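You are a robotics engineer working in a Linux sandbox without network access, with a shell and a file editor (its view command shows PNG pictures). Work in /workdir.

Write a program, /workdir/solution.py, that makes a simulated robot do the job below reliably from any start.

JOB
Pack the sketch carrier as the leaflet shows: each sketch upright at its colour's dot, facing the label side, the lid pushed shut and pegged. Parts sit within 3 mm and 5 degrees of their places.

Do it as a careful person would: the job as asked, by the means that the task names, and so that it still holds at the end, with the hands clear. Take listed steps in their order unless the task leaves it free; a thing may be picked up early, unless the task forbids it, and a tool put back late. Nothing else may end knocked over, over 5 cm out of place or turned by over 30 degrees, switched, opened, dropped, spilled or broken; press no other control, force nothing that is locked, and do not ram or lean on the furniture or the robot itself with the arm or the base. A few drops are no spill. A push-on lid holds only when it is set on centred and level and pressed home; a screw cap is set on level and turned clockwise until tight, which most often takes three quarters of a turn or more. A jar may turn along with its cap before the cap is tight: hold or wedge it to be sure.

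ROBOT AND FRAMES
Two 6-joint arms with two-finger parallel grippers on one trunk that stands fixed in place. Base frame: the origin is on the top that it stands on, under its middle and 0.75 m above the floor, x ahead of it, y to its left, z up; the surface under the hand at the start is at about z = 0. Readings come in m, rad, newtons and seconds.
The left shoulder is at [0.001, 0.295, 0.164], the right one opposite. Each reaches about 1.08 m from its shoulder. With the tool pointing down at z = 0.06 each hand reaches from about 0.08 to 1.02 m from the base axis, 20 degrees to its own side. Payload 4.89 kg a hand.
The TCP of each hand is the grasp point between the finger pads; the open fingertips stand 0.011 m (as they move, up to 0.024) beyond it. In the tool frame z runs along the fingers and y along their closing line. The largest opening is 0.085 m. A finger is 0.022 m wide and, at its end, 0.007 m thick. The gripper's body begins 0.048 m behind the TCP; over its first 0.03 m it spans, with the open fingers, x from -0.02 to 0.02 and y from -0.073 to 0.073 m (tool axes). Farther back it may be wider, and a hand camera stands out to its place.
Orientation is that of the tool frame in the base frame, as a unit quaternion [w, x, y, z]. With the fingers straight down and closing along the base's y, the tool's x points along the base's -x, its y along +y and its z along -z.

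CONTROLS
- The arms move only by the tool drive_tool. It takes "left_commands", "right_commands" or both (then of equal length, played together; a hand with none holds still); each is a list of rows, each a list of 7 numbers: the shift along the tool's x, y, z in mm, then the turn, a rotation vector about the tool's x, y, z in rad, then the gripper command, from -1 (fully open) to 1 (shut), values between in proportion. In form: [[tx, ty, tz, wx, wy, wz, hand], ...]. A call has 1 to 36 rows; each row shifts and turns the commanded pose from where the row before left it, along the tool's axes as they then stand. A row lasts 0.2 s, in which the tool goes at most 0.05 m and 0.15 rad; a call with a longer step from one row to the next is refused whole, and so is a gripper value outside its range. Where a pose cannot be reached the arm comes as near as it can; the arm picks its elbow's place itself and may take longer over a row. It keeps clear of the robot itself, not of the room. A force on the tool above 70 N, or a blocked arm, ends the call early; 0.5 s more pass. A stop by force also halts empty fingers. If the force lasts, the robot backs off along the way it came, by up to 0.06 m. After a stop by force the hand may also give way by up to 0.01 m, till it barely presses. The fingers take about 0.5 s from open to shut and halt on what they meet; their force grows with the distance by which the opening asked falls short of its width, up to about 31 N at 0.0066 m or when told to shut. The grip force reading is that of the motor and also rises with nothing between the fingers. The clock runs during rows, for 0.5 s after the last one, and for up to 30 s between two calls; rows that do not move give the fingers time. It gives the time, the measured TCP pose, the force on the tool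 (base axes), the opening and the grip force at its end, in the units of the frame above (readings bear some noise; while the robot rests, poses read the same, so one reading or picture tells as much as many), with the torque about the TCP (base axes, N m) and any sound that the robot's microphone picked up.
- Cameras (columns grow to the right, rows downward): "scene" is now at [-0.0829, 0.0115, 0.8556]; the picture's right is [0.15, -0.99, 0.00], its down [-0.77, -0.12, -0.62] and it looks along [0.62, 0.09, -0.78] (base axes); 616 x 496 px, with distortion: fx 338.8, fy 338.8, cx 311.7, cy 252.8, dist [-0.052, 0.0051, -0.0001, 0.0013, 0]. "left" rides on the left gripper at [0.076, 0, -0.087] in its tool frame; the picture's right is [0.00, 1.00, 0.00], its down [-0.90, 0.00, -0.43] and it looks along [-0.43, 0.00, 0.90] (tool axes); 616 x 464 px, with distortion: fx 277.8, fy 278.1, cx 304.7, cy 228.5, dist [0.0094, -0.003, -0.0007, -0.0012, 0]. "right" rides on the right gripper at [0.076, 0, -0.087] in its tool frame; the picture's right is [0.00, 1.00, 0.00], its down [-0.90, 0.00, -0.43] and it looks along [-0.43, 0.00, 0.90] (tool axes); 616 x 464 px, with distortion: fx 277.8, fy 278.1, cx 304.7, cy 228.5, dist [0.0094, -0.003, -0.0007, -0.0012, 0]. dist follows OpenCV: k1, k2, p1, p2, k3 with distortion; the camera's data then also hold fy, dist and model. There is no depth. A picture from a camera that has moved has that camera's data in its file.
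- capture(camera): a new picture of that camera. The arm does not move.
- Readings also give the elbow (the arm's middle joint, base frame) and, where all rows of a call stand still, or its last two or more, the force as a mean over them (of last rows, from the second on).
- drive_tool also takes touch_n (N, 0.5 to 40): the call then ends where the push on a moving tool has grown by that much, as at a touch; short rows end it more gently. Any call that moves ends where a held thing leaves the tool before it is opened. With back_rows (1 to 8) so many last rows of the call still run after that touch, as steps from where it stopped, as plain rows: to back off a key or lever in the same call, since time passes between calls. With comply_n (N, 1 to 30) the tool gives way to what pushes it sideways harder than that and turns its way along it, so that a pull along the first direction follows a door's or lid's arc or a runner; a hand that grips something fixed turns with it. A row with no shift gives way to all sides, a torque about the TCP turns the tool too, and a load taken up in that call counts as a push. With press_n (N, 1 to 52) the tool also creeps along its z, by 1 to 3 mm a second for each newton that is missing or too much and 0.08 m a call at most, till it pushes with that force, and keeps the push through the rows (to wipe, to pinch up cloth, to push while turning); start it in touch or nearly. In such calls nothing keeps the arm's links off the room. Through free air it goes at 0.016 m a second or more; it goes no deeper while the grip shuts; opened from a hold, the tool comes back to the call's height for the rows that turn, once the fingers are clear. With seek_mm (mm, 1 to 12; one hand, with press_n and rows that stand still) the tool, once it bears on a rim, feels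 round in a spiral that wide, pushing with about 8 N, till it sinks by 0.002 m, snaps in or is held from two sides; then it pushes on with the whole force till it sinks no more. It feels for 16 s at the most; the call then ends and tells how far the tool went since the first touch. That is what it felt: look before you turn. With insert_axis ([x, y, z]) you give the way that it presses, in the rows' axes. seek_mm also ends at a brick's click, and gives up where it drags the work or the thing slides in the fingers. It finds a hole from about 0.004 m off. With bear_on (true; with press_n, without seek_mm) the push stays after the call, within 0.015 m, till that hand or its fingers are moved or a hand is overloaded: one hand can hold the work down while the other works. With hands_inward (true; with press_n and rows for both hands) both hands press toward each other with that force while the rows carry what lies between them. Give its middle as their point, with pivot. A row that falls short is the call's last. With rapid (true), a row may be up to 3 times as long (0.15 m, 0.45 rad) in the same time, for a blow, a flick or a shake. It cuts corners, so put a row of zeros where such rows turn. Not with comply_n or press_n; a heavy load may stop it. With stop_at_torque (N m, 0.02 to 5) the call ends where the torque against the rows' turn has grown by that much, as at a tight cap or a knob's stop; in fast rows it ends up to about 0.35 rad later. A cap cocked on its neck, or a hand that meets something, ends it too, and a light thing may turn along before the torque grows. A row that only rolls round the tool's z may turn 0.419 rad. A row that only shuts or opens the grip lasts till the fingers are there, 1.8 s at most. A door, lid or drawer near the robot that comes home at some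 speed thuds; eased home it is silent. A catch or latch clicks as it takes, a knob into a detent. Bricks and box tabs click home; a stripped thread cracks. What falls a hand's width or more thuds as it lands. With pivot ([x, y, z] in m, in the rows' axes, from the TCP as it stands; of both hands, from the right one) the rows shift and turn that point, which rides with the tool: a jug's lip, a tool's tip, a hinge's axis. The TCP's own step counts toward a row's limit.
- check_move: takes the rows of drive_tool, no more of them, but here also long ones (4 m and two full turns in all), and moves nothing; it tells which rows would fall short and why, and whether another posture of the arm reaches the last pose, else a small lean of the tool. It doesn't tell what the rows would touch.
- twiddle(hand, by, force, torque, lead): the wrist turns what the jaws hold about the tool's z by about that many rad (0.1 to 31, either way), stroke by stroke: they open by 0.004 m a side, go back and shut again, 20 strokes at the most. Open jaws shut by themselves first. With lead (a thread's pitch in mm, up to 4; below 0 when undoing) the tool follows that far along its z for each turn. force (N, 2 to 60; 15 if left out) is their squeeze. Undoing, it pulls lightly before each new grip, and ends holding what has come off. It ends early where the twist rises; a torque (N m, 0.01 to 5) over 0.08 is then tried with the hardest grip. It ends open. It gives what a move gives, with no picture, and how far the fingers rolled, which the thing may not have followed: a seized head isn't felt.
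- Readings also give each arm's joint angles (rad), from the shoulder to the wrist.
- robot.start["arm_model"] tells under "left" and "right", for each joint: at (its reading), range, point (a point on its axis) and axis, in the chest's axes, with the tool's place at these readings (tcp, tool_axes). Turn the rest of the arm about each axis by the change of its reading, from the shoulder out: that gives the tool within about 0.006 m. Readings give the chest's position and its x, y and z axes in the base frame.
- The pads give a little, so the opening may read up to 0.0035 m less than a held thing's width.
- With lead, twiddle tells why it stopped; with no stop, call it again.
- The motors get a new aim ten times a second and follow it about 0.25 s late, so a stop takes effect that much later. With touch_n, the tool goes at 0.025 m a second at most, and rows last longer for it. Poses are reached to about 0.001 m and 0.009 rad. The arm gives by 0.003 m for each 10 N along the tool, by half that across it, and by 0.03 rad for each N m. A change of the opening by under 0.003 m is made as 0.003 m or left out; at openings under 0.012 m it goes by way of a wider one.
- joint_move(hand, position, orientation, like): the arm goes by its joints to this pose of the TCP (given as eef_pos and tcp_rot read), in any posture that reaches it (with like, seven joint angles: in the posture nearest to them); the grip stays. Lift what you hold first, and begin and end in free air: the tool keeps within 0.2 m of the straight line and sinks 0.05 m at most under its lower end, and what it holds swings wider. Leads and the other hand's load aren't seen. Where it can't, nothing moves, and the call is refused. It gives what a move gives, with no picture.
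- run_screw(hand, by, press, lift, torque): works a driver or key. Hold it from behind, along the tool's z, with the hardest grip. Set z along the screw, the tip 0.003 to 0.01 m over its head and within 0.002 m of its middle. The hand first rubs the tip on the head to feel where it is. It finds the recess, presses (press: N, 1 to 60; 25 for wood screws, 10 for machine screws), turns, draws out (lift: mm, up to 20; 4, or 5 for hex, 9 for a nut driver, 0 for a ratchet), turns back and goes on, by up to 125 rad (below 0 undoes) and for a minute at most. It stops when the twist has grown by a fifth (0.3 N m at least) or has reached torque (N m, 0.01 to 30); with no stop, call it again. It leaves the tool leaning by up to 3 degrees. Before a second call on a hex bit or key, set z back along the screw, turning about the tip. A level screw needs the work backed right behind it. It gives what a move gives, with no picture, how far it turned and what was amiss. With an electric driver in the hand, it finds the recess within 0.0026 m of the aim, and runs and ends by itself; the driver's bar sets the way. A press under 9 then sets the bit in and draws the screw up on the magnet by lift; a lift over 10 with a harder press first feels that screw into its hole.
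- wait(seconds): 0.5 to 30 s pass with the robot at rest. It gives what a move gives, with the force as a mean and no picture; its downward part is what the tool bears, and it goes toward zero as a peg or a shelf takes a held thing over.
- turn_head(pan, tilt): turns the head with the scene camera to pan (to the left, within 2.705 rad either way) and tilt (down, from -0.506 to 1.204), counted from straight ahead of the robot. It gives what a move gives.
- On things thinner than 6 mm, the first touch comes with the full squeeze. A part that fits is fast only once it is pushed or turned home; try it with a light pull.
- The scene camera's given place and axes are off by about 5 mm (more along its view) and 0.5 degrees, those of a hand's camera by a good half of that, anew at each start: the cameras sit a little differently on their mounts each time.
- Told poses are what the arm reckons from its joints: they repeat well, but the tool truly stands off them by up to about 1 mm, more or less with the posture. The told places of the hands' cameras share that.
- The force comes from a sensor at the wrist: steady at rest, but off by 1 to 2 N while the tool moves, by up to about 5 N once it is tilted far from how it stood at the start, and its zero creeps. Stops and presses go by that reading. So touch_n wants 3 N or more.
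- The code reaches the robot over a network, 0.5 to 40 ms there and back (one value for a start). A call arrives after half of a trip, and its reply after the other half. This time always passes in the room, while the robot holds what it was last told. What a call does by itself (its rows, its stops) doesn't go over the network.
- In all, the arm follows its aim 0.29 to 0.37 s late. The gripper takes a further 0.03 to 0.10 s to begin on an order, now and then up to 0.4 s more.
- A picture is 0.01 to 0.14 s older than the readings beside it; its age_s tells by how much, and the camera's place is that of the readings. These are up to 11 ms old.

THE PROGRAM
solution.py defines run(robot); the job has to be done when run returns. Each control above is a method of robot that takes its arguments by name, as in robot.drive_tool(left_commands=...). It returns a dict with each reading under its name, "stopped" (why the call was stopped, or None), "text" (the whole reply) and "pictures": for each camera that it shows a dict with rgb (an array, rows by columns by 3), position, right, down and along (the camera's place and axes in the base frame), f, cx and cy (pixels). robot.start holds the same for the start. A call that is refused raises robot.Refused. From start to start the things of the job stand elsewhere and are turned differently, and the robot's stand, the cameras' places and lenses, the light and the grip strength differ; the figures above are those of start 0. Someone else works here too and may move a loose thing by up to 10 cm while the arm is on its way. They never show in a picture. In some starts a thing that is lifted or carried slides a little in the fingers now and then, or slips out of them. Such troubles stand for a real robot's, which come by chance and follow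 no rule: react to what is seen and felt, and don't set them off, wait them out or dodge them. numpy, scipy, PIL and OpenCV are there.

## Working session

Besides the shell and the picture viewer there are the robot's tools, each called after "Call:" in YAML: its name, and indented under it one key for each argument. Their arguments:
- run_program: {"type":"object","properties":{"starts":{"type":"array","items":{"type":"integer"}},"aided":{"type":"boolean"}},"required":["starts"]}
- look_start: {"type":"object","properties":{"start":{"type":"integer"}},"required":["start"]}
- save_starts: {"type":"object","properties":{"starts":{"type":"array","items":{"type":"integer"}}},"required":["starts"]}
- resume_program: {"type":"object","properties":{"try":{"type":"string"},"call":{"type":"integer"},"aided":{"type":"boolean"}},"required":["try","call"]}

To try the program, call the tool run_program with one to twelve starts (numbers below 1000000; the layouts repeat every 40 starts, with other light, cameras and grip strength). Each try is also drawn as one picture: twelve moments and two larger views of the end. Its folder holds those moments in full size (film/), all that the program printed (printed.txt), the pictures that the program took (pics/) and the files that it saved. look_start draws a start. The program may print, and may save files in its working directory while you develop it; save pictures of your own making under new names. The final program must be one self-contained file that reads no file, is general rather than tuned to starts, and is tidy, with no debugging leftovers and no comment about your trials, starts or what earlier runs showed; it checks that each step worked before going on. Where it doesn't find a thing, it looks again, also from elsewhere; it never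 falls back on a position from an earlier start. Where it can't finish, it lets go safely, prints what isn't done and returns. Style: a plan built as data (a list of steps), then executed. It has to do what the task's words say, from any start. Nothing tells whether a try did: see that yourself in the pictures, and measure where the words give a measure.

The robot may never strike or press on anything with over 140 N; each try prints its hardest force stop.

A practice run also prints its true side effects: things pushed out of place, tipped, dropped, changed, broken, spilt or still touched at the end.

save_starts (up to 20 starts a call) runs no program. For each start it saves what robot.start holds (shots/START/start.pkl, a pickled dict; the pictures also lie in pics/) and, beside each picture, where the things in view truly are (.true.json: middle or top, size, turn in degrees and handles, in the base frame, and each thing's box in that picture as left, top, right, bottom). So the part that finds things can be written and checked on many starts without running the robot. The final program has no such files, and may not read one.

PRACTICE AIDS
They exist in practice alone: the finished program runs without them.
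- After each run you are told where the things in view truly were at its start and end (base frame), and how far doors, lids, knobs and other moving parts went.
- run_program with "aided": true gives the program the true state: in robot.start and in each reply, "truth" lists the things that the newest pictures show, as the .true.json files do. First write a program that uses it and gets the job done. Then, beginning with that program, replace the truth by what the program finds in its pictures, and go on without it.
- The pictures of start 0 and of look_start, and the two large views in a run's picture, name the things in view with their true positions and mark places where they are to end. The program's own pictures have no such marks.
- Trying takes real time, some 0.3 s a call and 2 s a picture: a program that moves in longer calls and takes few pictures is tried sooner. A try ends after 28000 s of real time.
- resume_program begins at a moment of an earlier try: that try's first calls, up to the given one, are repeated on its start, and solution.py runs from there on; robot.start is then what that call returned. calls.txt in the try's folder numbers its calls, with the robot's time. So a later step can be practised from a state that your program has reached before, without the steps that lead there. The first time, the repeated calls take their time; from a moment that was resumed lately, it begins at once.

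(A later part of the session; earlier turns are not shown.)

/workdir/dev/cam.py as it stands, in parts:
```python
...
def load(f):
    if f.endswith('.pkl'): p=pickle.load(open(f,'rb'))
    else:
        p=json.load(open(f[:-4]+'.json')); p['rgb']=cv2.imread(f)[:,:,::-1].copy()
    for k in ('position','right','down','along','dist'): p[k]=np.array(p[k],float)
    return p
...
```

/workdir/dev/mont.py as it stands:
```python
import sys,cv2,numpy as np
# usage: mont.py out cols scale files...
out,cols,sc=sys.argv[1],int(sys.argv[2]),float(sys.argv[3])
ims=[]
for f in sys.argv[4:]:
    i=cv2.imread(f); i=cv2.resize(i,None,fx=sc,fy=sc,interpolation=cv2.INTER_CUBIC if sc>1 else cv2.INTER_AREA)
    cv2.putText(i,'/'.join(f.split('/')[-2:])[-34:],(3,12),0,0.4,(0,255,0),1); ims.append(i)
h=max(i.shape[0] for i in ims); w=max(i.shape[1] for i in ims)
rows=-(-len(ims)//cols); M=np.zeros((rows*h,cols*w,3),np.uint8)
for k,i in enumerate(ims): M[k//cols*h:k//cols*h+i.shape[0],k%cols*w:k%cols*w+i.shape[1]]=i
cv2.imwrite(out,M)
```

```bash
cd /workdir; ls runs/011_start10 runs/011_start10/film | head -120 | tr '\n' ' '; python3 dev/mont.py dev/m.png 2 1.3 runs/011_start10/blue_c.png runs/011_start10/blue_e.png runs/011_start10/yellow_lost.png runs/011_start10/green_c.png
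```

```text
runs/011_start10: back_a.pkl back_a.png back_b.pkl back_b.png blue_a.pkl blue_a.png blue_c.pkl blue_c.png blue_e.pkl blue_e.png cal_left_0.pkl cal_left_0.png cal_left_1.pkl cal_left_1.png cal_left_2.pkl cal_left_2.png cal_left_3.pkl cal_left_3.png cal_left_4.pkl cal_left_4.png cal_left_5.pkl cal_left_5.png cal_left_6.pkl cal_left_6.png cal_right_0.pkl cal_right_0.png cal_right_1.pkl cal_right_1.png cal_right_2.pkl cal_right_2.png cal_right_3.pkl cal_right_3.png cal_right_4.pkl cal_right_4.png cal_right_5.pkl cal_right_5.png cal_right_6.pkl cal_right_6.png calls.txt film film.png green_a.pkl green_a.png green_c.pkl green_c.png green_e.pkl green_e.png lid_0.pkl lid_0.png lid_a.pkl lid_a.png lid_b.pkl lid_b.png lid_c.pkl lid_c.png lid_d.pkl lid_d.png lid_e.pkl lid_e.png orange_a.pkl orange_a.png orange_c.pkl orange_c.png orange_e.pkl orange_e.png over.pkl over.png over_s.pkl over_s.png peg_0.pkl peg_0.png peg_a.pkl peg_a.png peg_b.pkl peg_b.png peg_c.pkl peg_c.png peg_d.pkl peg_d.png peg_e.pkl peg_e.png pics pink_a.pkl pink_a.png pink_c.pkl pink_c.png pink_e.pkl pink_e.png printed.txt purple_a.pkl purple_a.png purple_c.pkl purple_c.png purple_e.pkl purple_e.png solution.py yellow_a.pkl yellow_a.png yellow_c.pkl yellow_c.png yellow_lost.pkl yellow_lost.png  runs/011_start10/film: 00_0s.png 01_16s.png 02_34s.png 03_52s.png 04_72s.png 05_85s.png 06_108s.png 07_133s.png 08_160s.png 09_190s.png 10_225s.png 11_257s.png 
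```

View /workdir/dev/m.png

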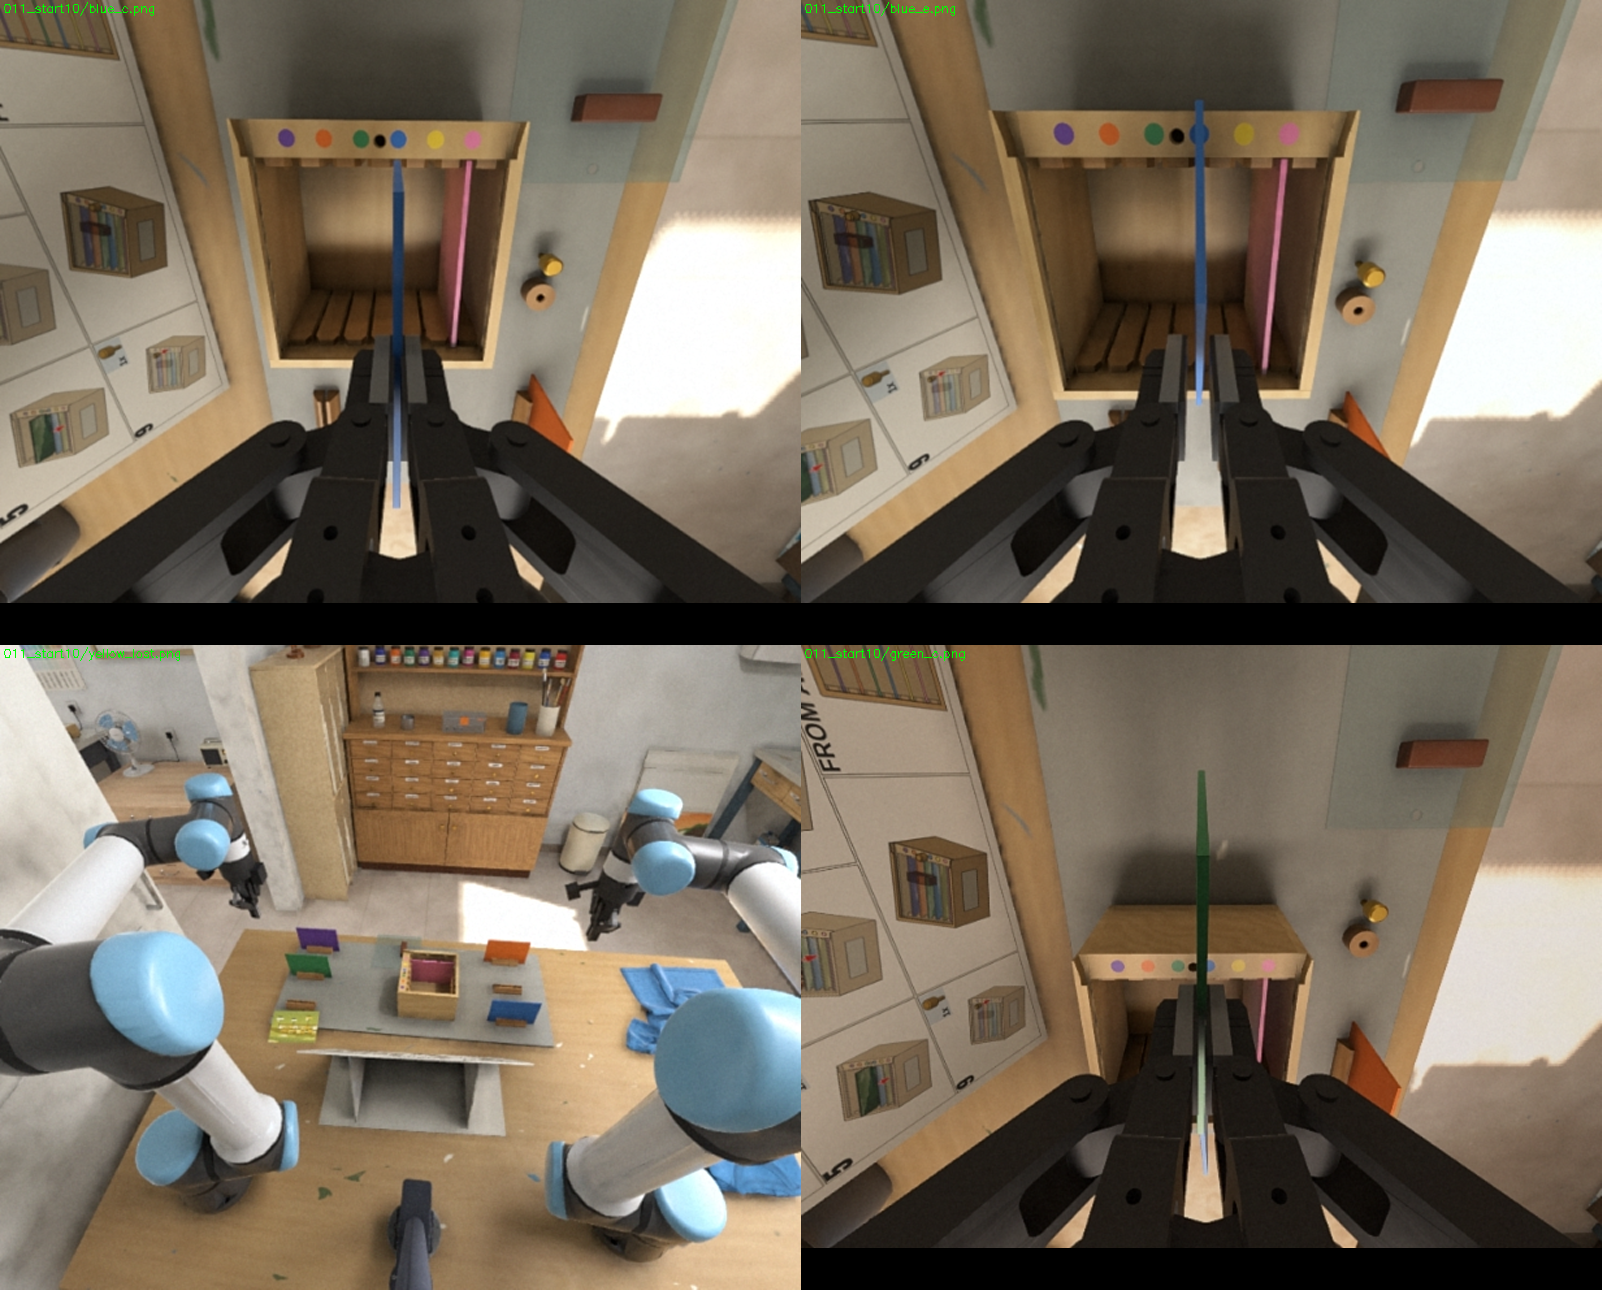

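```bash
cd /workdir; grep -n "carrier'\|stopped\|heard" runs/011_start6/printed.txt | cut -c1-230 | head -60; echo; grep -n "stopped\|heard" runs/011_start21/printed.txt | cut -c1-250; awk '{print}' runs/011_start21/printed.txt | sed -n 1,22p | cut -c1-200
```

```text
26:   TRUTH [('pink sea sketch', [0.565, 0.003, 0.181], 90.0, 0), ('sketch carrier', [0.515, 0.006, 0.065], 90.0, 0)]
31:down r [565.   -0.5 108. ] e [0.5 0.4 7.1] r [-0.2 -0.2 -0. ] F [0.0, 0.3, 1.7] [0.03, 0.05, 0.0] gap 0.0027 37.3 stopped in row 19 (right hand): TOUCH t 65.6 
35:   TRUTH [('pink sea sketch', [0.569, 0.0, 0.062], 90.0, 0), ('sketch carrier', [0.518, 0.005, 0.065], 90.0, 0)]
44:   TRUTH [('yellow sea sketch', [0.547, 0.001, 0.181], 90.0, 0), ('sketch carrier', [0.518, 0.005, 0.065], 90.0, 0)]
49:down l [548.   -1.5 108. ] e [0.6 1.1 7. ] r [-0.1  0.1 -0.2] F [0.3, -0.1, 2.1] [-0.04, 0.02, 0.04] gap 0.0027 37.1 stopped in row 19 (left hand): TOUCH t 92.0 
53:   TRUTH [('yellow sea sketch', [0.55, 0.0, 0.062], 91.0, 0), ('sketch carrier', [0.52, 0.004, 0.065], 91.0, 0)]
62:   TRUTH [('blue sea sketch', [0.53, 0.0, 0.18], 90.0, 0), ('sketch carrier', [0.52, 0.004, 0.065], 91.0, 0)]
67:down r [530.   -2.5 108. ] e [0.2 0.1 7.5] r [-0.1  0.1  0.1] F [-0.3, -0.7, 0.9] [0.12, 0.01, 0.07] gap 0.0027 37.7 stopped in row 19 (right hand): TOUCH t 118.3 
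71:   TRUTH [('blue sea sketch', [0.532, -0.003, 0.062], 91.0, 0), ('sketch carrier', [0.523, 0.002, 0.065], 91.0, 0)]
80:   TRUTH [('green sea sketch', [0.513, -0.002, 0.181], 90.0, 0), ('sketch carrier', [0.523, 0.002, 0.065], 91.0, 0)]
85:down l [513.   -4.5 108. ] e [0.1 1.2 6.8] r [-0.2 -0.   0.2] F [0.2, -0.4, 1.6] [-0.01, 0.01, 0.11] gap 0.0032 37.5 stopped in row 19 (left hand): TOUCH t 144.3 
89:   TRUTH [('green sea sketch', [0.515, -0.003, 0.062], 91.0, 0), ('sketch carrier', [0.525, 0.002, 0.065], 91.0, 0)]
98:   TRUTH [('orange sea sketch', [0.495, -0.001, 0.181], 90.0, 0), ('sketch carrier', [0.525, 0.002, 0.065], 91.0, 0)]
103:down r [495.   -4.5 108. ] e [0.4 0.9 7.4] r [-0.1 -0.1 -0.2] F [-0.1, -1.3, 1.2] [0.14, -0.05, 0.22] gap 0.0032 37.3 stopped in row 19 (right hand): TOUCH t 171.5 
107:   TRUTH [('orange sea sketch', [0.497, -0.003, 0.062], 91.0, 0), ('sketch carrier', [0.527, 0.002, 0.065], 91.0, 0)]
116:   TRUTH [('purple sea sketch', [0.476, -0.001, 0.182], 90.0, 0), ('sketch carrier', [0.527, 0.002, 0.065], 91.0, 0)]
121:down l [477.   -4.5 108. ] e [-0.2  0.9  6.8] r [-0.1  0.1  0.1] F [0.3, -0.2, 2.0] [-0.11, 0.05, 0.16] gap 0.0032 37.5 stopped in row 19 (left hand): TOUCH t 198.0 
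125:   TRUTH [('purple sea sketch', [0.477, -0.004, 0.062], 90.0, 0), ('sketch carrier', [0.526, 0.002, 0.065], 91.0, 0)]
134:   TRUTH [('sliding lid', [0.525, 0.14, 0.137], 90.0, 0), ('sketch carrier', [0.526, 0.002, 0.065], 91.0, 0)]
139:   TRUTH [('sketch carrier', [0.526, 0.002, 0.065], 91.0, 0)]
153:   TRUTH [('sliding lid', [0.526, 0.0, 0.123], 90.0, 1), ('sketch carrier', [0.526, -0.003, 0.066], 90.0, 0)]
157:   TRUTH [('sliding lid', [0.526, 0.002, 0.122], 90.0, 0), ('sketch carrier', [0.526, -0.002, 0.065], 90.0, 0)]
167:   TRUTH [('locking peg', [0.526, 0.063, 0.141], -102.0, 0), ('sketch carrier', [0.526, -0.002, 0.065], 90.0, 0)]
169:peg r [533.2  63.5 134.4] e [0.8 0.5 5.6] r [-0.  -0.  -0.2] F [-1.2, -0.3, 2.0] [0.03, -0.27, 0.0] gap 0.0157 42.8 stopped in row 16 (right hand): TOUCH t 265.3 

31:down r [515.  -50.5 108. ] e [0.5 1.1 7. ] r [-0.1  0.2  0.2] F [-1.0, 0.3, 0.8] [-0.05, -0.1, -0.02] gap 0.0029 23.4 stopped in row 19 (right hand): TOUCH t 66.0 
49:down l [495.  -50.5 108. ] e [0.  1.5 7.5] r [-0.1 -0.1  0.2] F [0.1, 0.1, 1.3] [-0.1, -0.02, 0.01] gap 0.0029 23.5 stopped in row 19 (left hand): TOUCH t 92.7 
67:down r [475.  -50.5 108. ] e [0.7 0.1 7. ] r [0.  0.  0.1] F [-0.6, -0.2, 0.9] [0.01, -0.02, -0.01] gap 0.0029 24.0 stopped in row 19 (right hand): TOUCH t 120.0 
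85:down l [455.  -51.5 108. ] e [0.1 1.1 6.8] r [-0.2 -0.  -0. ] F [0.5, -0.1, 0.8] [-0.04, 0.02, 0.03] gap 0.0029 24.0 stopped in row 19 (left hand): TOUCH t 147.7 
103:down r [434.8 -52.7 115.5] e [0.5 0.6 6.2] r [ 0.  -0.2 -0.3] F [-0.9, -0.3, 1.3] [0.07, -0.12, 0.06] gap 0.0029 23.6 stopped in row 19 (right hand): TOUCH t 174.7 
121:down l [415.  -51.5 108. ] e [0.5 1.2 6.7] r [-0.2 -0.  -0. ] F [-0.4, 0.0, 1.2] [-0.09, 0.02, 0.02] gap 0.0029 23.6 stopped in row 19 (left hand): TOUCH t 202.7 
151:slide l [465.  -30.5 141.8] e [0.2 2.7 1.7] r [ 0.3 -0.2  0. ] F [0.5, 0.6, -0.3] [0.02, -0.04, 0.02] gap 0.018 28.5 stopped in row 5 (left hand): TOUCH t 243.7 
169:peg r [465.   15.5 136. ] e [ 0.1 -0.3  2. ] r [-0.2  0.   0.1] F [0.0, -0.1, 0.2] [0.03, -0.03, 0.02] gap 0.0161 28.4 stopped in row 16 (right hand): TOUCH t 275.9 
 r [ 500. -400.  380.] e [-0.1 -0.3  0.2] r [-0.1 -0.1  0. ] F [-0.1, -0.9, -0.4] [0.13, -0.02, 0.0] gap 0.0851 0.0  t 1.4 
 l [520.  50. 420.] e [-0.2 -0.1 -0.2] r [0. 0. 0.] F [-0.5, 0.3, -0.4] [-0.07, -0.06, 0.01] gap 0.0851 0.1  t 2.7 
 l [465.  -4. 300.] e [0.  0.4 0.2] r [ 0.1 -0.2 -0.1] F [0.3, 0.8, -0.2] [-0.11, 0.05, 0.02] gap 0.0851 0.1  t 6.3 
 l [465.  -4. 200.] e [-0.1 -0.2 -0.2] r [-0.2 -0.1 -0.2] F [-0.2, 0.1, 0.1] [-0.04, -0.02, 0.01] gap 0.0851 0.0  t 8.1 
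 l [465.  -4. 200.] e [-0.2 -0.3 -0.3] r [-0.2  0.2  0.1] F [0.2, 0.4, 0.2] [-0.07, 0.05, 0.01] gap 0.0851 0.0  t 11.8 
 l [465.  -4. 200.] e [-0.1 -0.5 -0.5] r [ 0.1  0.2 -0. ] F [-0.1, 0.2, 0.1] [-0.03, -0.01, 0.0] gap 0.0851 0.0  t 15.6 
 l [465.  -4. 200.] e [ 0.1 -0.4  0.2] r [-0.1  0.   0.3] F [-0.1, 0.4, 0.4] [-0.09, -0.03, -0.01] gap 0.0851 0.0  t 17.5 
 l [465.  -4. 200.] e [0.1 0.3 0.4] r [ 0.1 -0.  -0.1] F [-0.5, 0.4, -0.9] [-0.09, -0.04, 0.05] gap 0.0851 0.1  t 20.1 
 l [465.  -4. 300.] e [ 0.4  0.3 -0.4] r [ 0.  -0.2  0.2] F [-0.1, 0.6, -1.3] [-0.09, 0.0, -0.02] gap 0.0851 0.0  t 21.9 
 l [465. 376. 300.] e [-0.3 -0.5  0. ] r [-0.2 -0.1  0.2] F [-0.3, 0.3, 0.0] [-0.05, -0.05, 0.01] gap 0.0851 0.1  t 24.6 
 r [465.  -4. 300.] e [ 0.1 -0.3 -0. ] r [-0.3  0.2 -0.2] F [-0.6, -0.4, -0.2] [0.06, -0.09, 0.0] gap 0.0851 0.1  t 28.2 
 r [465.  -4. 200.] e [-0.5  0.1  0.2] r [ 0.2 -0.2 -0.1] F [-0.4, -0.3, -0.2] [0.03, -0.05, 0.03] gap 0.0851 0.1  t 29.9 
 r [465.  -4. 200.] e [-0.2  0.2  0.1] r [-0.1 -0.2  0.3] F [-0.3, -0.6, 0.0] [0.06, -0.04, 0.0] gap 0.0851 0.0  t 33.7 
 r [465.  -4. 200.] e [-0.3  0.2 -0.1] r [0.2 0.  0.2] F [-0.5, -0.4, -0.3] [0.04, -0.08, 0.0] gap 0.0851 0.0  t 37.5 
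 r [465.  -4. 200.] e [ 0.  -0.5  0.6] r [-0.  -0.2  0.2] F [-0.7, 0.6, -0.7] [-0.05, -0.07, -0.07] gap 0.0851 0.1  t 39.4 
 r [465.  -4. 200.] e [0.4 0.4 0.3] r [ 0.1 -0.1  0.3] F [0.4, -0.7, -0.3] [0.06, 0.04, 0.01] gap 0.0851 0.1  t 42.0 
 r [465.  -4. 300.] e [-0.4 -0.1 -0. ] r [-0.2 -0.1  0.2] F [-0.4, 0.1, -1.0] [-0.02, -0.05, -0.01] gap 0.0851 0.0  t 43.7 
 r [ 465. -404.  300.] e [ 0.5 -0.  -0.9] r [ 0.1 -0.1  0.2] F [-0.6, 0.2, -0.1] [-0.05, -0.07, -0.01] gap 0.0851 0.1  t 46.5 
pink r [ 541.5 -270.   190. ] e [0.5 0.4 0. ] r [-0.1 -0.1  0.2] F [-0.8, -0.6, 0.1] [0.08, -0.12, 0.01] gap 0.04 0.0  t 48.4 
   TRUTH [('pink sea sketch', [0.511, -0.27, 0.056], 90.0, 2)]
 r [ 511.5 -270.   150. ] e [0.7 0.6 0.3] r [ 0.  -0.2  0.2] F [0.2, -0.1, -0.2] [0.01, 0.03, 0.0] gap 0.04 0.1  t 49.6 
 r [ 511.5 -270.   109. ] e [-0.3  0.5  0.2] r [ 0.  -0.2  0.2] F [-0.1, 0.2, 0.0] [-0.03, -0.01, 0.0] gap 0.04 0.0  t 50.9 
```

```bash
cd /workdir; grep -h "blocked" runs/011_start*/printed.txt | cut -c1-300; for s in 1 2 3 6 8 10 12 21; do echo == $s; grep -c . runs/011_start$s/printed.txt; grep "blocked" runs/011_start$s/printed.txt | cut -c1-100; done; python3 -c "
import pickle;s=pickle.load(open('shots/10/start.pkl','rb'));print(s.keys());print(s['arm_model']);print(s['text'][:1500])"
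```

```text
 r [759.9 -26.  152.8] e [ -9.3 -17.6  12.6] r [-1.6 -2.6 -9.2] F [0.7, -0.4, 0.0] [0.04, 0.06, 0.03] gap 0.0352 0.1 stopped in row 14 (right hand): the arm was blocked (upper arm on something outside); the commanded pose is now the measured one t 236.7 
== 1
162
== 2
175
== 3
175
== 6
175
== 8
175
== 10
161
 r [759.9 -26.  152.8] e [ -9.3 -17.6  12.6] r [-1.6 -2.6 -9.2] F [0.7, -0.4, 0.0] [0.04, 0.06, 0.03
== 12
176
== 21
175
dict_keys(['stopped', 'text', 'clock', 'left_eef_pos', 'left_tcp_rot', 'left_ft_force', 'left_wrist_torque', 'left_finger_gap', 'left_grasp_force', 'left_joint angles', 'left_elbow', 'right_eef_pos', 'right_tcp_rot', 'right_ft_force', 'right_wrist_torque', 'right_finger_gap', 'right_grasp_force', 'right_joint angles', 'right_elbow', 'chest position', 'chest axes', 'head pan, tilt', 'pictures', 'arm_model'])
{'left': {'at': [0.38607, 0.23335, 0.0, 1.37881, 1.60989, 1.568, 0.38868], 'range': [[-2.96706, 2.96706], [-1.65806, 1.95477], [0.0, 0.0], [0.03491, 2.86234], [-1.15192, 4.76475], [-2.96706, 2.96706], [-3.05433, 3.05433]], 'point': [[0.06, 0.42, 0.0], [0.008, 0.2922, 0.0], [0.008, 0.2922, 0.0], [0.1484, 0.3765, 0.4135], [0.5112, 0.229, 0.3974], [0.4634, 0.1114, 0.3974], [0.5557, 0.0735, 0.2971]], 'axis': [[0.0, 0.0, -1.0], [0.3766, 0.9264, 0.0], [0.0, 0.0, 0.0], [0.3766, 0.9264, 0.0], [-0.3766, -0.9264, 0.0], [0.9264, -0.3766, -0.0022], [0.0031, 0.0017, 1.0]], 'slides': [False, False, False, False, False, False, False], 'tcp': [0.5553, 0.0733, 0.1551], 'tool_axes': [[-1.0, -0.0026, 0.0031], [-0.0026, 1.0, -0.0017], [-0.0031, -0.0017, -1.0]]}, 'right': {'at': [-0.00384, -0.04398, 0.0, 1.73259, 1.68826, 1.57149, -0.00349], 'range': [[-2.96706, 2.96706], [-1.65806, 1.95477], [0.0, 0.0], [0.03491, 2.86234], [-1.15192, 4.76475], [-2.96706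, 2.96706], [-3.05433, 3.05433]], 'point': [[0.06, -0.42, 0.0], [0.0605, -0.282, 0.0], [0.0605, -0.282, 0.0], [0.0413, -0.4129, 0.4246], [0.4306, -0.4144, 0.3786], [0.4311, -0.2874, 0.3786], [0.5311, -0.2879, 0.2785]], 'axis': [[0.0, 0.0, 1.0], [0.0038, 1.0, 0.0], [0.0, 0.0, 0.0], [0.0038, 1.0, 0.0], [-0.0038, -1.0, 0.0], [-1.0, 0.0038, 0.0002], [-0.0003, -0.0007, -1.0]], 'slides': [False, False, False, False, False, False, False], 'tcp': [0.531, -0.288, 0.1365], 'tool_axes': [[-1.0, 0.0003, 0.0003], [0.0003, 1.0, -0.0007], [-0.0003, -0.0007, -1.0]]}}
clock: 0.0
left_eef_pos: [0.5554, 0.0732, 0.3189]
left_tcp_rot: [-0.002, -0.001, 1.0, -0.001]
left_ft_force: [0.0, 0.0, 0.0]
left_wrist_torque: [0.0, 0.0, 0.0]
left_finger_gap: 0.0851
left_grasp_force: 0.1
left_joint angles: [0.386, 0.234, 0.0, 1.379, 1.609, 1.567, 0.389]
left_elbow: [0.148, 0.3771, 0.578]
right_eef_pos: [0.5311, -0.2879, 0.3004]
right_tcp_rot: [0.0, 0.0, 1.0, 0.0]
right_ft_force: [0.0, 0.0, 0.0]
right_wrist_torque: [0.0, 0.0, 0.0]
right_finger_gap: 0.0851
right_grasp_force: 0.0
right_joint angles: [-0.003, -0.044, 0.0, 1.733, 1.688, 1.571, -0.003]
right_elbow: [0.0409, -0.4129, 0.589]
chest position: [0.0002, -0.0001, 0.164]
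chest axes: [[1.0, 0.0, 0.0], [0.0, 1.0, 0.0], [0.0, 0.0, 1.0]]
head pan, tilt: [0.089, 0.852]
```

```bash
cd /workdir; grep -n "^down\|^open\|^up" runs/011_start6/printed.txt | cut -c1-170 | head -24; echo; grep -n "^down\|^open\|^up" runs/011_start3/printed.txt | cut -c1-170 | head -8; ls runs/009_start0 runs/010_start0 | head -40 | tr '\n' ' '; cat runs/010_start0/printed.txt | cut -c1-200 | head -70
```

```text
31:down r [565.   -0.5 108. ] e [0.5 0.4 7.1] r [-0.2 -0.2 -0. ] F [0.0, 0.3, 1.7] [0.03, 0.05, 0.0] gap 0.0027 37.3 stopped in row 19 (right hand): TOUCH t 65.6 
32:open r [565.5  -0.1 115.1] e [0. 0. 0.] r [0. 0. 0.] F [0.0, -0.1, 0.5] [0.01, 0.02, 0.01] gap 0.0027 0.2  t 66.6 
33:open r [565.5  -0.1 115.1] e [0. 0. 0.] r [0. 0. 0.] F [-0.1, 0.1, 0.7] [-0.01, -0.01, 0.01] gap 0.0081 0.1  t 68.1 
34:up r [565.   -0.5 200. ] e [-0.1  0.5 -0.7] r [ 0.2  0.3 -0. ] F [-0.4, -0.3, -0.4] [0.03, -0.05, -0.01] gap 0.0081 0.1  t 70.0 
49:down l [548.   -1.5 108. ] e [0.6 1.1 7. ] r [-0.1  0.1 -0.2] F [0.3, -0.1, 2.1] [-0.04, 0.02, 0.04] gap 0.0027 37.1 stopped in row 19 (left hand): TOUCH t 92.0 
50:open l [548.6  -0.4 115. ] e [ 0.   0.1 -0.1] r [0. 0. 0.] F [-0.1, 0.6, 1.1] [-0.07, 0.0, 0.01] gap 0.0027 0.5  t 93.0 
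51:open l [548.6  -0.4 115. ] e [ 0.   0.1 -0.2] r [0. 0. 0.] F [0.2, 0.6, 0.8] [-0.1, 0.05, 0.0] gap 0.0081 0.1  t 94.5 
52:up l [548.   -1.5 200. ] e [-0.6 -0.  -0.2] r [0.3 0.  0.3] F [0.7, -0.2, 0.7] [0.02, 0.11, -0.02] gap 0.0081 0.1  t 96.3 
67:down r [530.   -2.5 108. ] e [0.2 0.1 7.5] r [-0.1  0.1  0.1] F [-0.3, -0.7, 0.9] [0.12, 0.01, 0.07] gap 0.0027 37.7 stopped in row 19 (right hand): TOUCH t 118.3 
68:open r [530.2  -2.4 115.5] e [ 0.  -0.1  0. ] r [0. 0. 0.] F [-0.1, -0.3, 0.5] [0.02, -0.01, 0.01] gap 0.0032 0.3  t 119.3 
69:open r [530.2  -2.4 115.5] e [ 0.  -0.1  0. ] r [0. 0. 0.] F [-0.1, -0.7, 0.3] [0.1, -0.02, 0.01] gap 0.0081 0.0  t 120.8 
70:up r [530.   -2.5 200. ] e [0.2 0.1 0.1] r [0.  0.  0.1] F [-0.4, -0.3, 0.3] [0.05, -0.06, 0.01] gap 0.0081 0.1  t 122.7 
85:down l [513.   -4.5 108. ] e [0.1 1.2 6.8] r [-0.2 -0.   0.2] F [0.2, -0.4, 1.6] [-0.01, 0.01, 0.11] gap 0.0032 37.5 stopped in row 19 (left hand): TOUCH t 144.3 
86:open l [513.1  -3.3 114.8] e [ 0.   0.  -0.1] r [ 0.2  0.  -0. ] F [0.5, 0.0, 0.9] [0.02, 0.05, 0.01] gap 0.0032 0.6  t 145.4 
87:open l [513.1  -3.3 114.8] e [ 0.   0.  -0.1] r [ 0.2  0.  -0. ] F [0.8, -0.1, 0.5] [0.02, 0.14, 0.0] gap 0.0081 0.0  t 146.9 
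88:up l [513.   -4.5 200. ] e [ 0.3 -0.5 -0.7] r [0.3 0.  0.2] F [0.4, -0.4, 1.0] [0.03, 0.08, -0.02] gap 0.0081 0.1  t 148.8 
103:down r [495.   -4.5 108. ] e [0.4 0.9 7.4] r [-0.1 -0.1 -0.2] F [-0.1, -1.3, 1.2] [0.14, -0.05, 0.22] gap 0.0032 37.3 stopped in row 19 (right hand): TOUCH t 171.5 
104:open r [495.4  -3.6 115.4] e [ 0.   0.  -0.1] r [0. 0. 0.] F [-0.2, -1.0, 0.3] [0.14, -0.05, 0.02] gap 0.0032 0.6  t 172.6 
105:open r [495.4  -3.6 115.4] e [ 0.   0.  -0.1] r [0. 0. 0.] F [0.1, -0.9, 0.5] [0.12, 0.01, 0.01] gap 0.0081 0.1  t 173.6 
106:up r [495.   -4.5 200. ] e [-0.4 -0.4 -0.5] r [-0.1 -0.1 -0.2] F [-0.1, 0.0, -0.3] [0.0, -0.02, 0.0] gap 0.0081 0.0  t 175.5 
121:down l [477.   -4.5 108. ] e [-0.2  0.9  6.8] r [-0.1  0.1  0.1] F [0.3, -0.2, 2.0] [-0.11, 0.05, 0.16] gap 0.0032 37.5 stopped in row 19 (left hand): TOUCH t 198.0 
122:open l [476.8  -3.6 114.8] e [ 0.   0.  -0.1] r [0. 0. 0.] F [0.4, 0.0, 0.4] [0.01, 0.06, 0.03] gap 0.0032 0.8  t 199.1 
123:open l [476.8  -3.6 114.8] e [ 0.   0.  -0.2] r [0. 0. 0.] F [0.1, -0.2, 0.7] [0.02, 0.02, 0.02] gap 0.0081 0.2  t 200.6 
124:up l [477.   -4.5 200. ] e [0.1 0.  0.1] r [-0.1  0.1  0.1] F [0.3, 0.4, 0.2] [-0.07, 0.05, -0.01] gap 0.0081 0.1  t 202.4 

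31:down r [565.   -0.5 108. ] e [0.2 0.6 7.4] r [-0.2 -0.   0.1] F [-1.2, 0.1, 0.6] [0.0, -0.14, -0.01] gap 0.0029 24.8 stopped in row 19 (right hand): TOUCH t 62.7 
32:open r [565.2   0.1 115.4] e [0. 0. 0.] r [0. 0. 0.] F [-1.2, 0.0, 0.2] [-0.02, -0.17, 0.01] gap 0.0048 0.0  t 63.7 
33:open r [565.2   0.1 115.4] e [0. 0. 0.] r [0. 0. 0.] F [-1.3, 0.2, 0.5] [-0.03, -0.17, 0.01] gap 0.0079 0.1  t 64.5 
34:up r [565.   -0.5 200. ] e [-0.   0.1 -0.6] r [-0.2 -0.   0.1] F [0.6, -0.8, -0.4] [0.1, 0.1, -0.02] gap 0.0079 0.1  t 66.3 
49:down l [545.   -0.5 108. ] e [-0.1  0.7  7.1] r [-0.1  0.2 -0.2] F [-0.1, -0.2, 1.3] [0.04, -0.01, 0.01] gap 0.0029 24.6 stopped in row 19 (left hand): TOUCH t 87.7 
50:open l [544.9   0.2 115.1] e [ 0.   0.  -0.1] r [0. 0. 0.] F [0.1, 0.2, 0.4] [-0.02, 0.01, 0.0] gap 0.0048 0.1  t 88.7 
51:open l [544.9   0.2 115.1] e [-0.1  0.  -0.2] r [0. 0. 0.] F [-0.1, 0.2, 0.3] [-0.01, -0.02, 0.0] gap 0.0079 0.0  t 90.1 
52:up l [545.   -0.5 200. ] e [-0.2  0.3  0.2] r [-0.1 -0.4  0.3] F [-0.2, 0.2, -0.5] [-0.02, -0.03, -0.01] gap 0.0079 0.0  t 91.9 
runs/009_start0: a.pkl a.png b11.pkl b11.png b14.pkl b14.png b5.pkl b5.png b8.pkl b8.png c.pkl c.png calls.txt film film.png pics printed.txt solution.py  runs/010_start0: b.pkl b.png calls.txt film film.png pics printed.txt solution.py open 5.0 r [565.5   0.5 113.8] e [0. 0. 0.] r [0. 0. 0.] F [0.5, 0.3, -0.4] [-0.02, 0.08, 0.01] gap 0.0047 0.0  t 67.5 
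   took 1.3
   TRUTH [('pink sea sketch', [0.565, 0.001, 0.062], 90.0, 0), ('sketch carrier', [0.515, 0.006, 0.065], 90.0, 0)]
shut r [565.5   0.5 113.8] e [0. 0. 0.] r [0. 0. 0.] F [0.7, 0.5, -0.4] [-0.04, 0.12, 0.02] gap 0.0029 25.9  t 69.1 
open 5.5 r [565.5   0.5 113.8] e [0.1 0.  0.1] r [-0.2 -0.2 -0. ] F [0.6, 0.1, 0.1] [-0.01, -0.01, 0.03] gap 0.006 0.3  t 71.1 
   took 2.0
   TRUTH [('pink sea sketch', [0.567, 0.001, 0.062], 90.0, 0), ('sketch carrier', [0.517, 0.006, 0.065], 90.0, 0)]
shut r [565.5   0.5 113.8] e [-0.4 -0.2  0.1] r [-0.2  0.  -0. ] F [-0.2, 0.7, -0.4] [-0.09, 0.03, 0.0] gap 0.0029 25.3  t 72.7 
open 5.0 r [565.5   0.5 113.8] e [-0.3 -0.2  0.1] r [-0.2  0.  -0. ] F [-0.2, 0.5, -0.4] [-0.04, -0.02, 0.0] gap 0.0047 0.2  t 74.0 
   took 1.3
   TRUTH [('pink sea sketch', [0.565, 0.001, 0.062], 90.0, 0), ('sketch carrier', [0.515, 0.006, 0.065], 90.0, 0)]
shut r [565.5   0.5 113.8] e [-0.4 -0.2  0.1] r [-0.2  0.  -0. ] F [0.0, 0.8, -0.5] [-0.09, 0.01, 0.0] gap 0.0029 26.1  t 75.5 
open 6.0 r [565.5   0.5 113.8] e [-0.3 -0.2  0.1] r [-0.2 -0.2  0.2] F [0.4, -0.2, -0.2] [0.0, -0.08, 0.01] gap 0.006 0.6  t 77.6 
   took 2.1
   TRUTH [('pink sea sketch', [0.567, 0.001, 0.062], 90.0, 0), ('sketch carrier', [0.517, 0.006, 0.065], 90.0, 0)]
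shut r [565.5   0.5 113.8] e [-0.3 -0.2  0.2] r [-0.2  0.  -0. ] F [-0.6, 0.3, 0.0] [-0.03, -0.05, 0.01] gap 0.0029 25.7  t 79.1 
open 4.5 r [565.5   0.5 113.8] e [-0.3 -0.2  0.2] r [-0.2  0.  -0. ] F [-0.5, 0.5, 0.1] [-0.06, -0.04, 0.01] gap 0.0029 14.0  t 80.5 
   took 1.4
   TRUTH [('pink sea sketch', [0.565, 0.001, 0.062], 90.0, 0), ('sketch carrier', [0.515, 0.006, 0.065], 90.0, 0)]
shut r [565.5   0.5 113.8] e [-0.3 -0.2  0.2] r [-0.2  0.  -0. ] F [-0.4, 0.4, -0.4] [-0.04, -0.03, 0.0] gap 0.0029 25.9  t 82.0 
open 7.0 r [565.5   0.5 113.8] e [-0.4 -0.2  0.1] r [-0.2  0.   0.2] F [-0.6, 0.5, 0.0] [-0.04, -0.09, 0.01] gap 0.0081 0.0  t 84.0 
   took 2.0
   TRUTH [('pink sea sketch', [0.567, 0.001, 0.062], 90.0, 0), ('sketch carrier', [0.517, 0.005, 0.065], 90.0, 0)]
shut r [565.5   0.5 113.8] e [-0.4 -0.2  0.2] r [-0.2  0.   0.2] F [0.2, 0.3, 0.1] [-0.04, 0.09, 0.0] gap 0.0029 25.2  t 85.6 
open 6.5 r [565.5   0.5 113.8] e [-0.2 -0.2  0.3] r [-0.2  0.   0.2] F [0.9, 0.2, -0.6] [-0.04, 0.04, 0.01] gap 0.006 0.1  t 87.6 
   took 2.0
   TRUTH [('pink sea sketch', [0.567, 0.0, 0.062], 90.0, 0), ('sketch carrier', [0.517, 0.005, 0.065], 90.0, 0)]
shut r [565.5   0.5 113.8] e [-0.3 -0.2  0.3] r [-0.2  0.   0.2] F [-0.5, 0.5, -0.4] [-0.05, -0.02, 0.0] gap 0.0029 25.6  t 89.2 
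open 9.0 r [565.5   0.5 113.8] e [-0.2 -0.2  0.3] r [-0.2  0.   0.2] F [-1.0, 0.7, -1.3] [-0.06, -0.13, 0.0] gap 0.0099 0.0  t 90.5 
   took 1.3
   TRUTH [('pink sea sketch', [0.567, 0.0, 0.062], 90.0, 0), ('sketch carrier', [0.518, 0.005, 0.065], 90.0, 0)]
shut r [565.5   0.5 113.8] e [-0.3 -0.2  0.4] r [-0.2  0.2  0.2] F [-1.1, 0.8, -1.1] [-0.1, -0.09, -0.02] gap 0.0029 25.8  t 92.1 
open 8.0 r [565.5   0.5 113.8] e [-0.3 -0.2  0.3] r [-0.2  0.2  0.2] F [0.0, 0.7, -1.3] [-0.09, -0.01, -0.01] gap 0.0081 0.1  t 93.4 
   took 1.3
   TRUTH [('pink sea sketch', [0.568, 0.0, 0.062], 90.0, 0), ('sketch carrier', [0.518, 0.005, 0.065], 90.0, 0)]
shut r [565.5   0.5 113.8] e [-0.3 -0.2  0.5] r [-0.2  0.2  0.2] F [-0.1, 0.6, 0.2] [-0.09, 0.01, -0.02] gap 0.0029 25.6  t 95.0 
open 5.0 r [565.5   0.5 113.8] e [-0.3 -0.2 -0.1] r [-0.2  0.2  0.2] F [0.1, 0.7, -0.7] [-0.09, 0.01, -0.02] gap 0.0047 0.2  t 96.3 
   took 1.3
   TRUTH [('pink sea sketch', [0.565, 0.0, 0.062], 90.0, 0), ('sketch carrier', [0.515, 0.005, 0.065], 90.0, 0)]
shut r [565.5   0.5 113.8] e [-0.3 -0.2 -0.2] r [-0.2  0.2  0.2] F [-0.2, 0.7, -0.5] [-0.09, -0.03, -0.01] gap 0.0029 25.6  t 97.8 
```

```bash
cd /workdir; cat > dev/strips.py <<'E'
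import sys; sys.path.insert(0,'dev')
from cam import *
import glob
rows=[]
for r in ['008_start0','011_start1','011_start2','011_start3','011_start6','011_start8','011_start12','011_start21']:
    row=[]
    for c in ['pink','yellow','blue','green','orange','purple']:
        try: p=load(f'runs/{r}/{c}_c.pkl')
        except: row.append(np.zeros((400,100,3),np.uint8)); continue
        u=int(p['cx'])
        a=p['rgb'][95:175,u-10:u+15]; b=p['rgb'][380:420,u-10:u+15]
        row.append(cv2.resize(np.vstack([a,b])[:,:,::-1],None,fx=4,fy=4,interpolation=cv2.INTER_CUBIC)[:480])
    rows.append(np.hstack([x if x.shape[0]==480 else np.zeros((480,100,3),np.uint8) for x in row]))
im=np.vstack([np.hstack(rows[i:i+3]+[np.zeros_like(rows[0])]*(3-len(rows[i:i+3]))) for i in range(0,9,3)])
cv2.imwrite('dev/m.png',im)
E
python3 dev/strips.py
```

```text
(no output)
```

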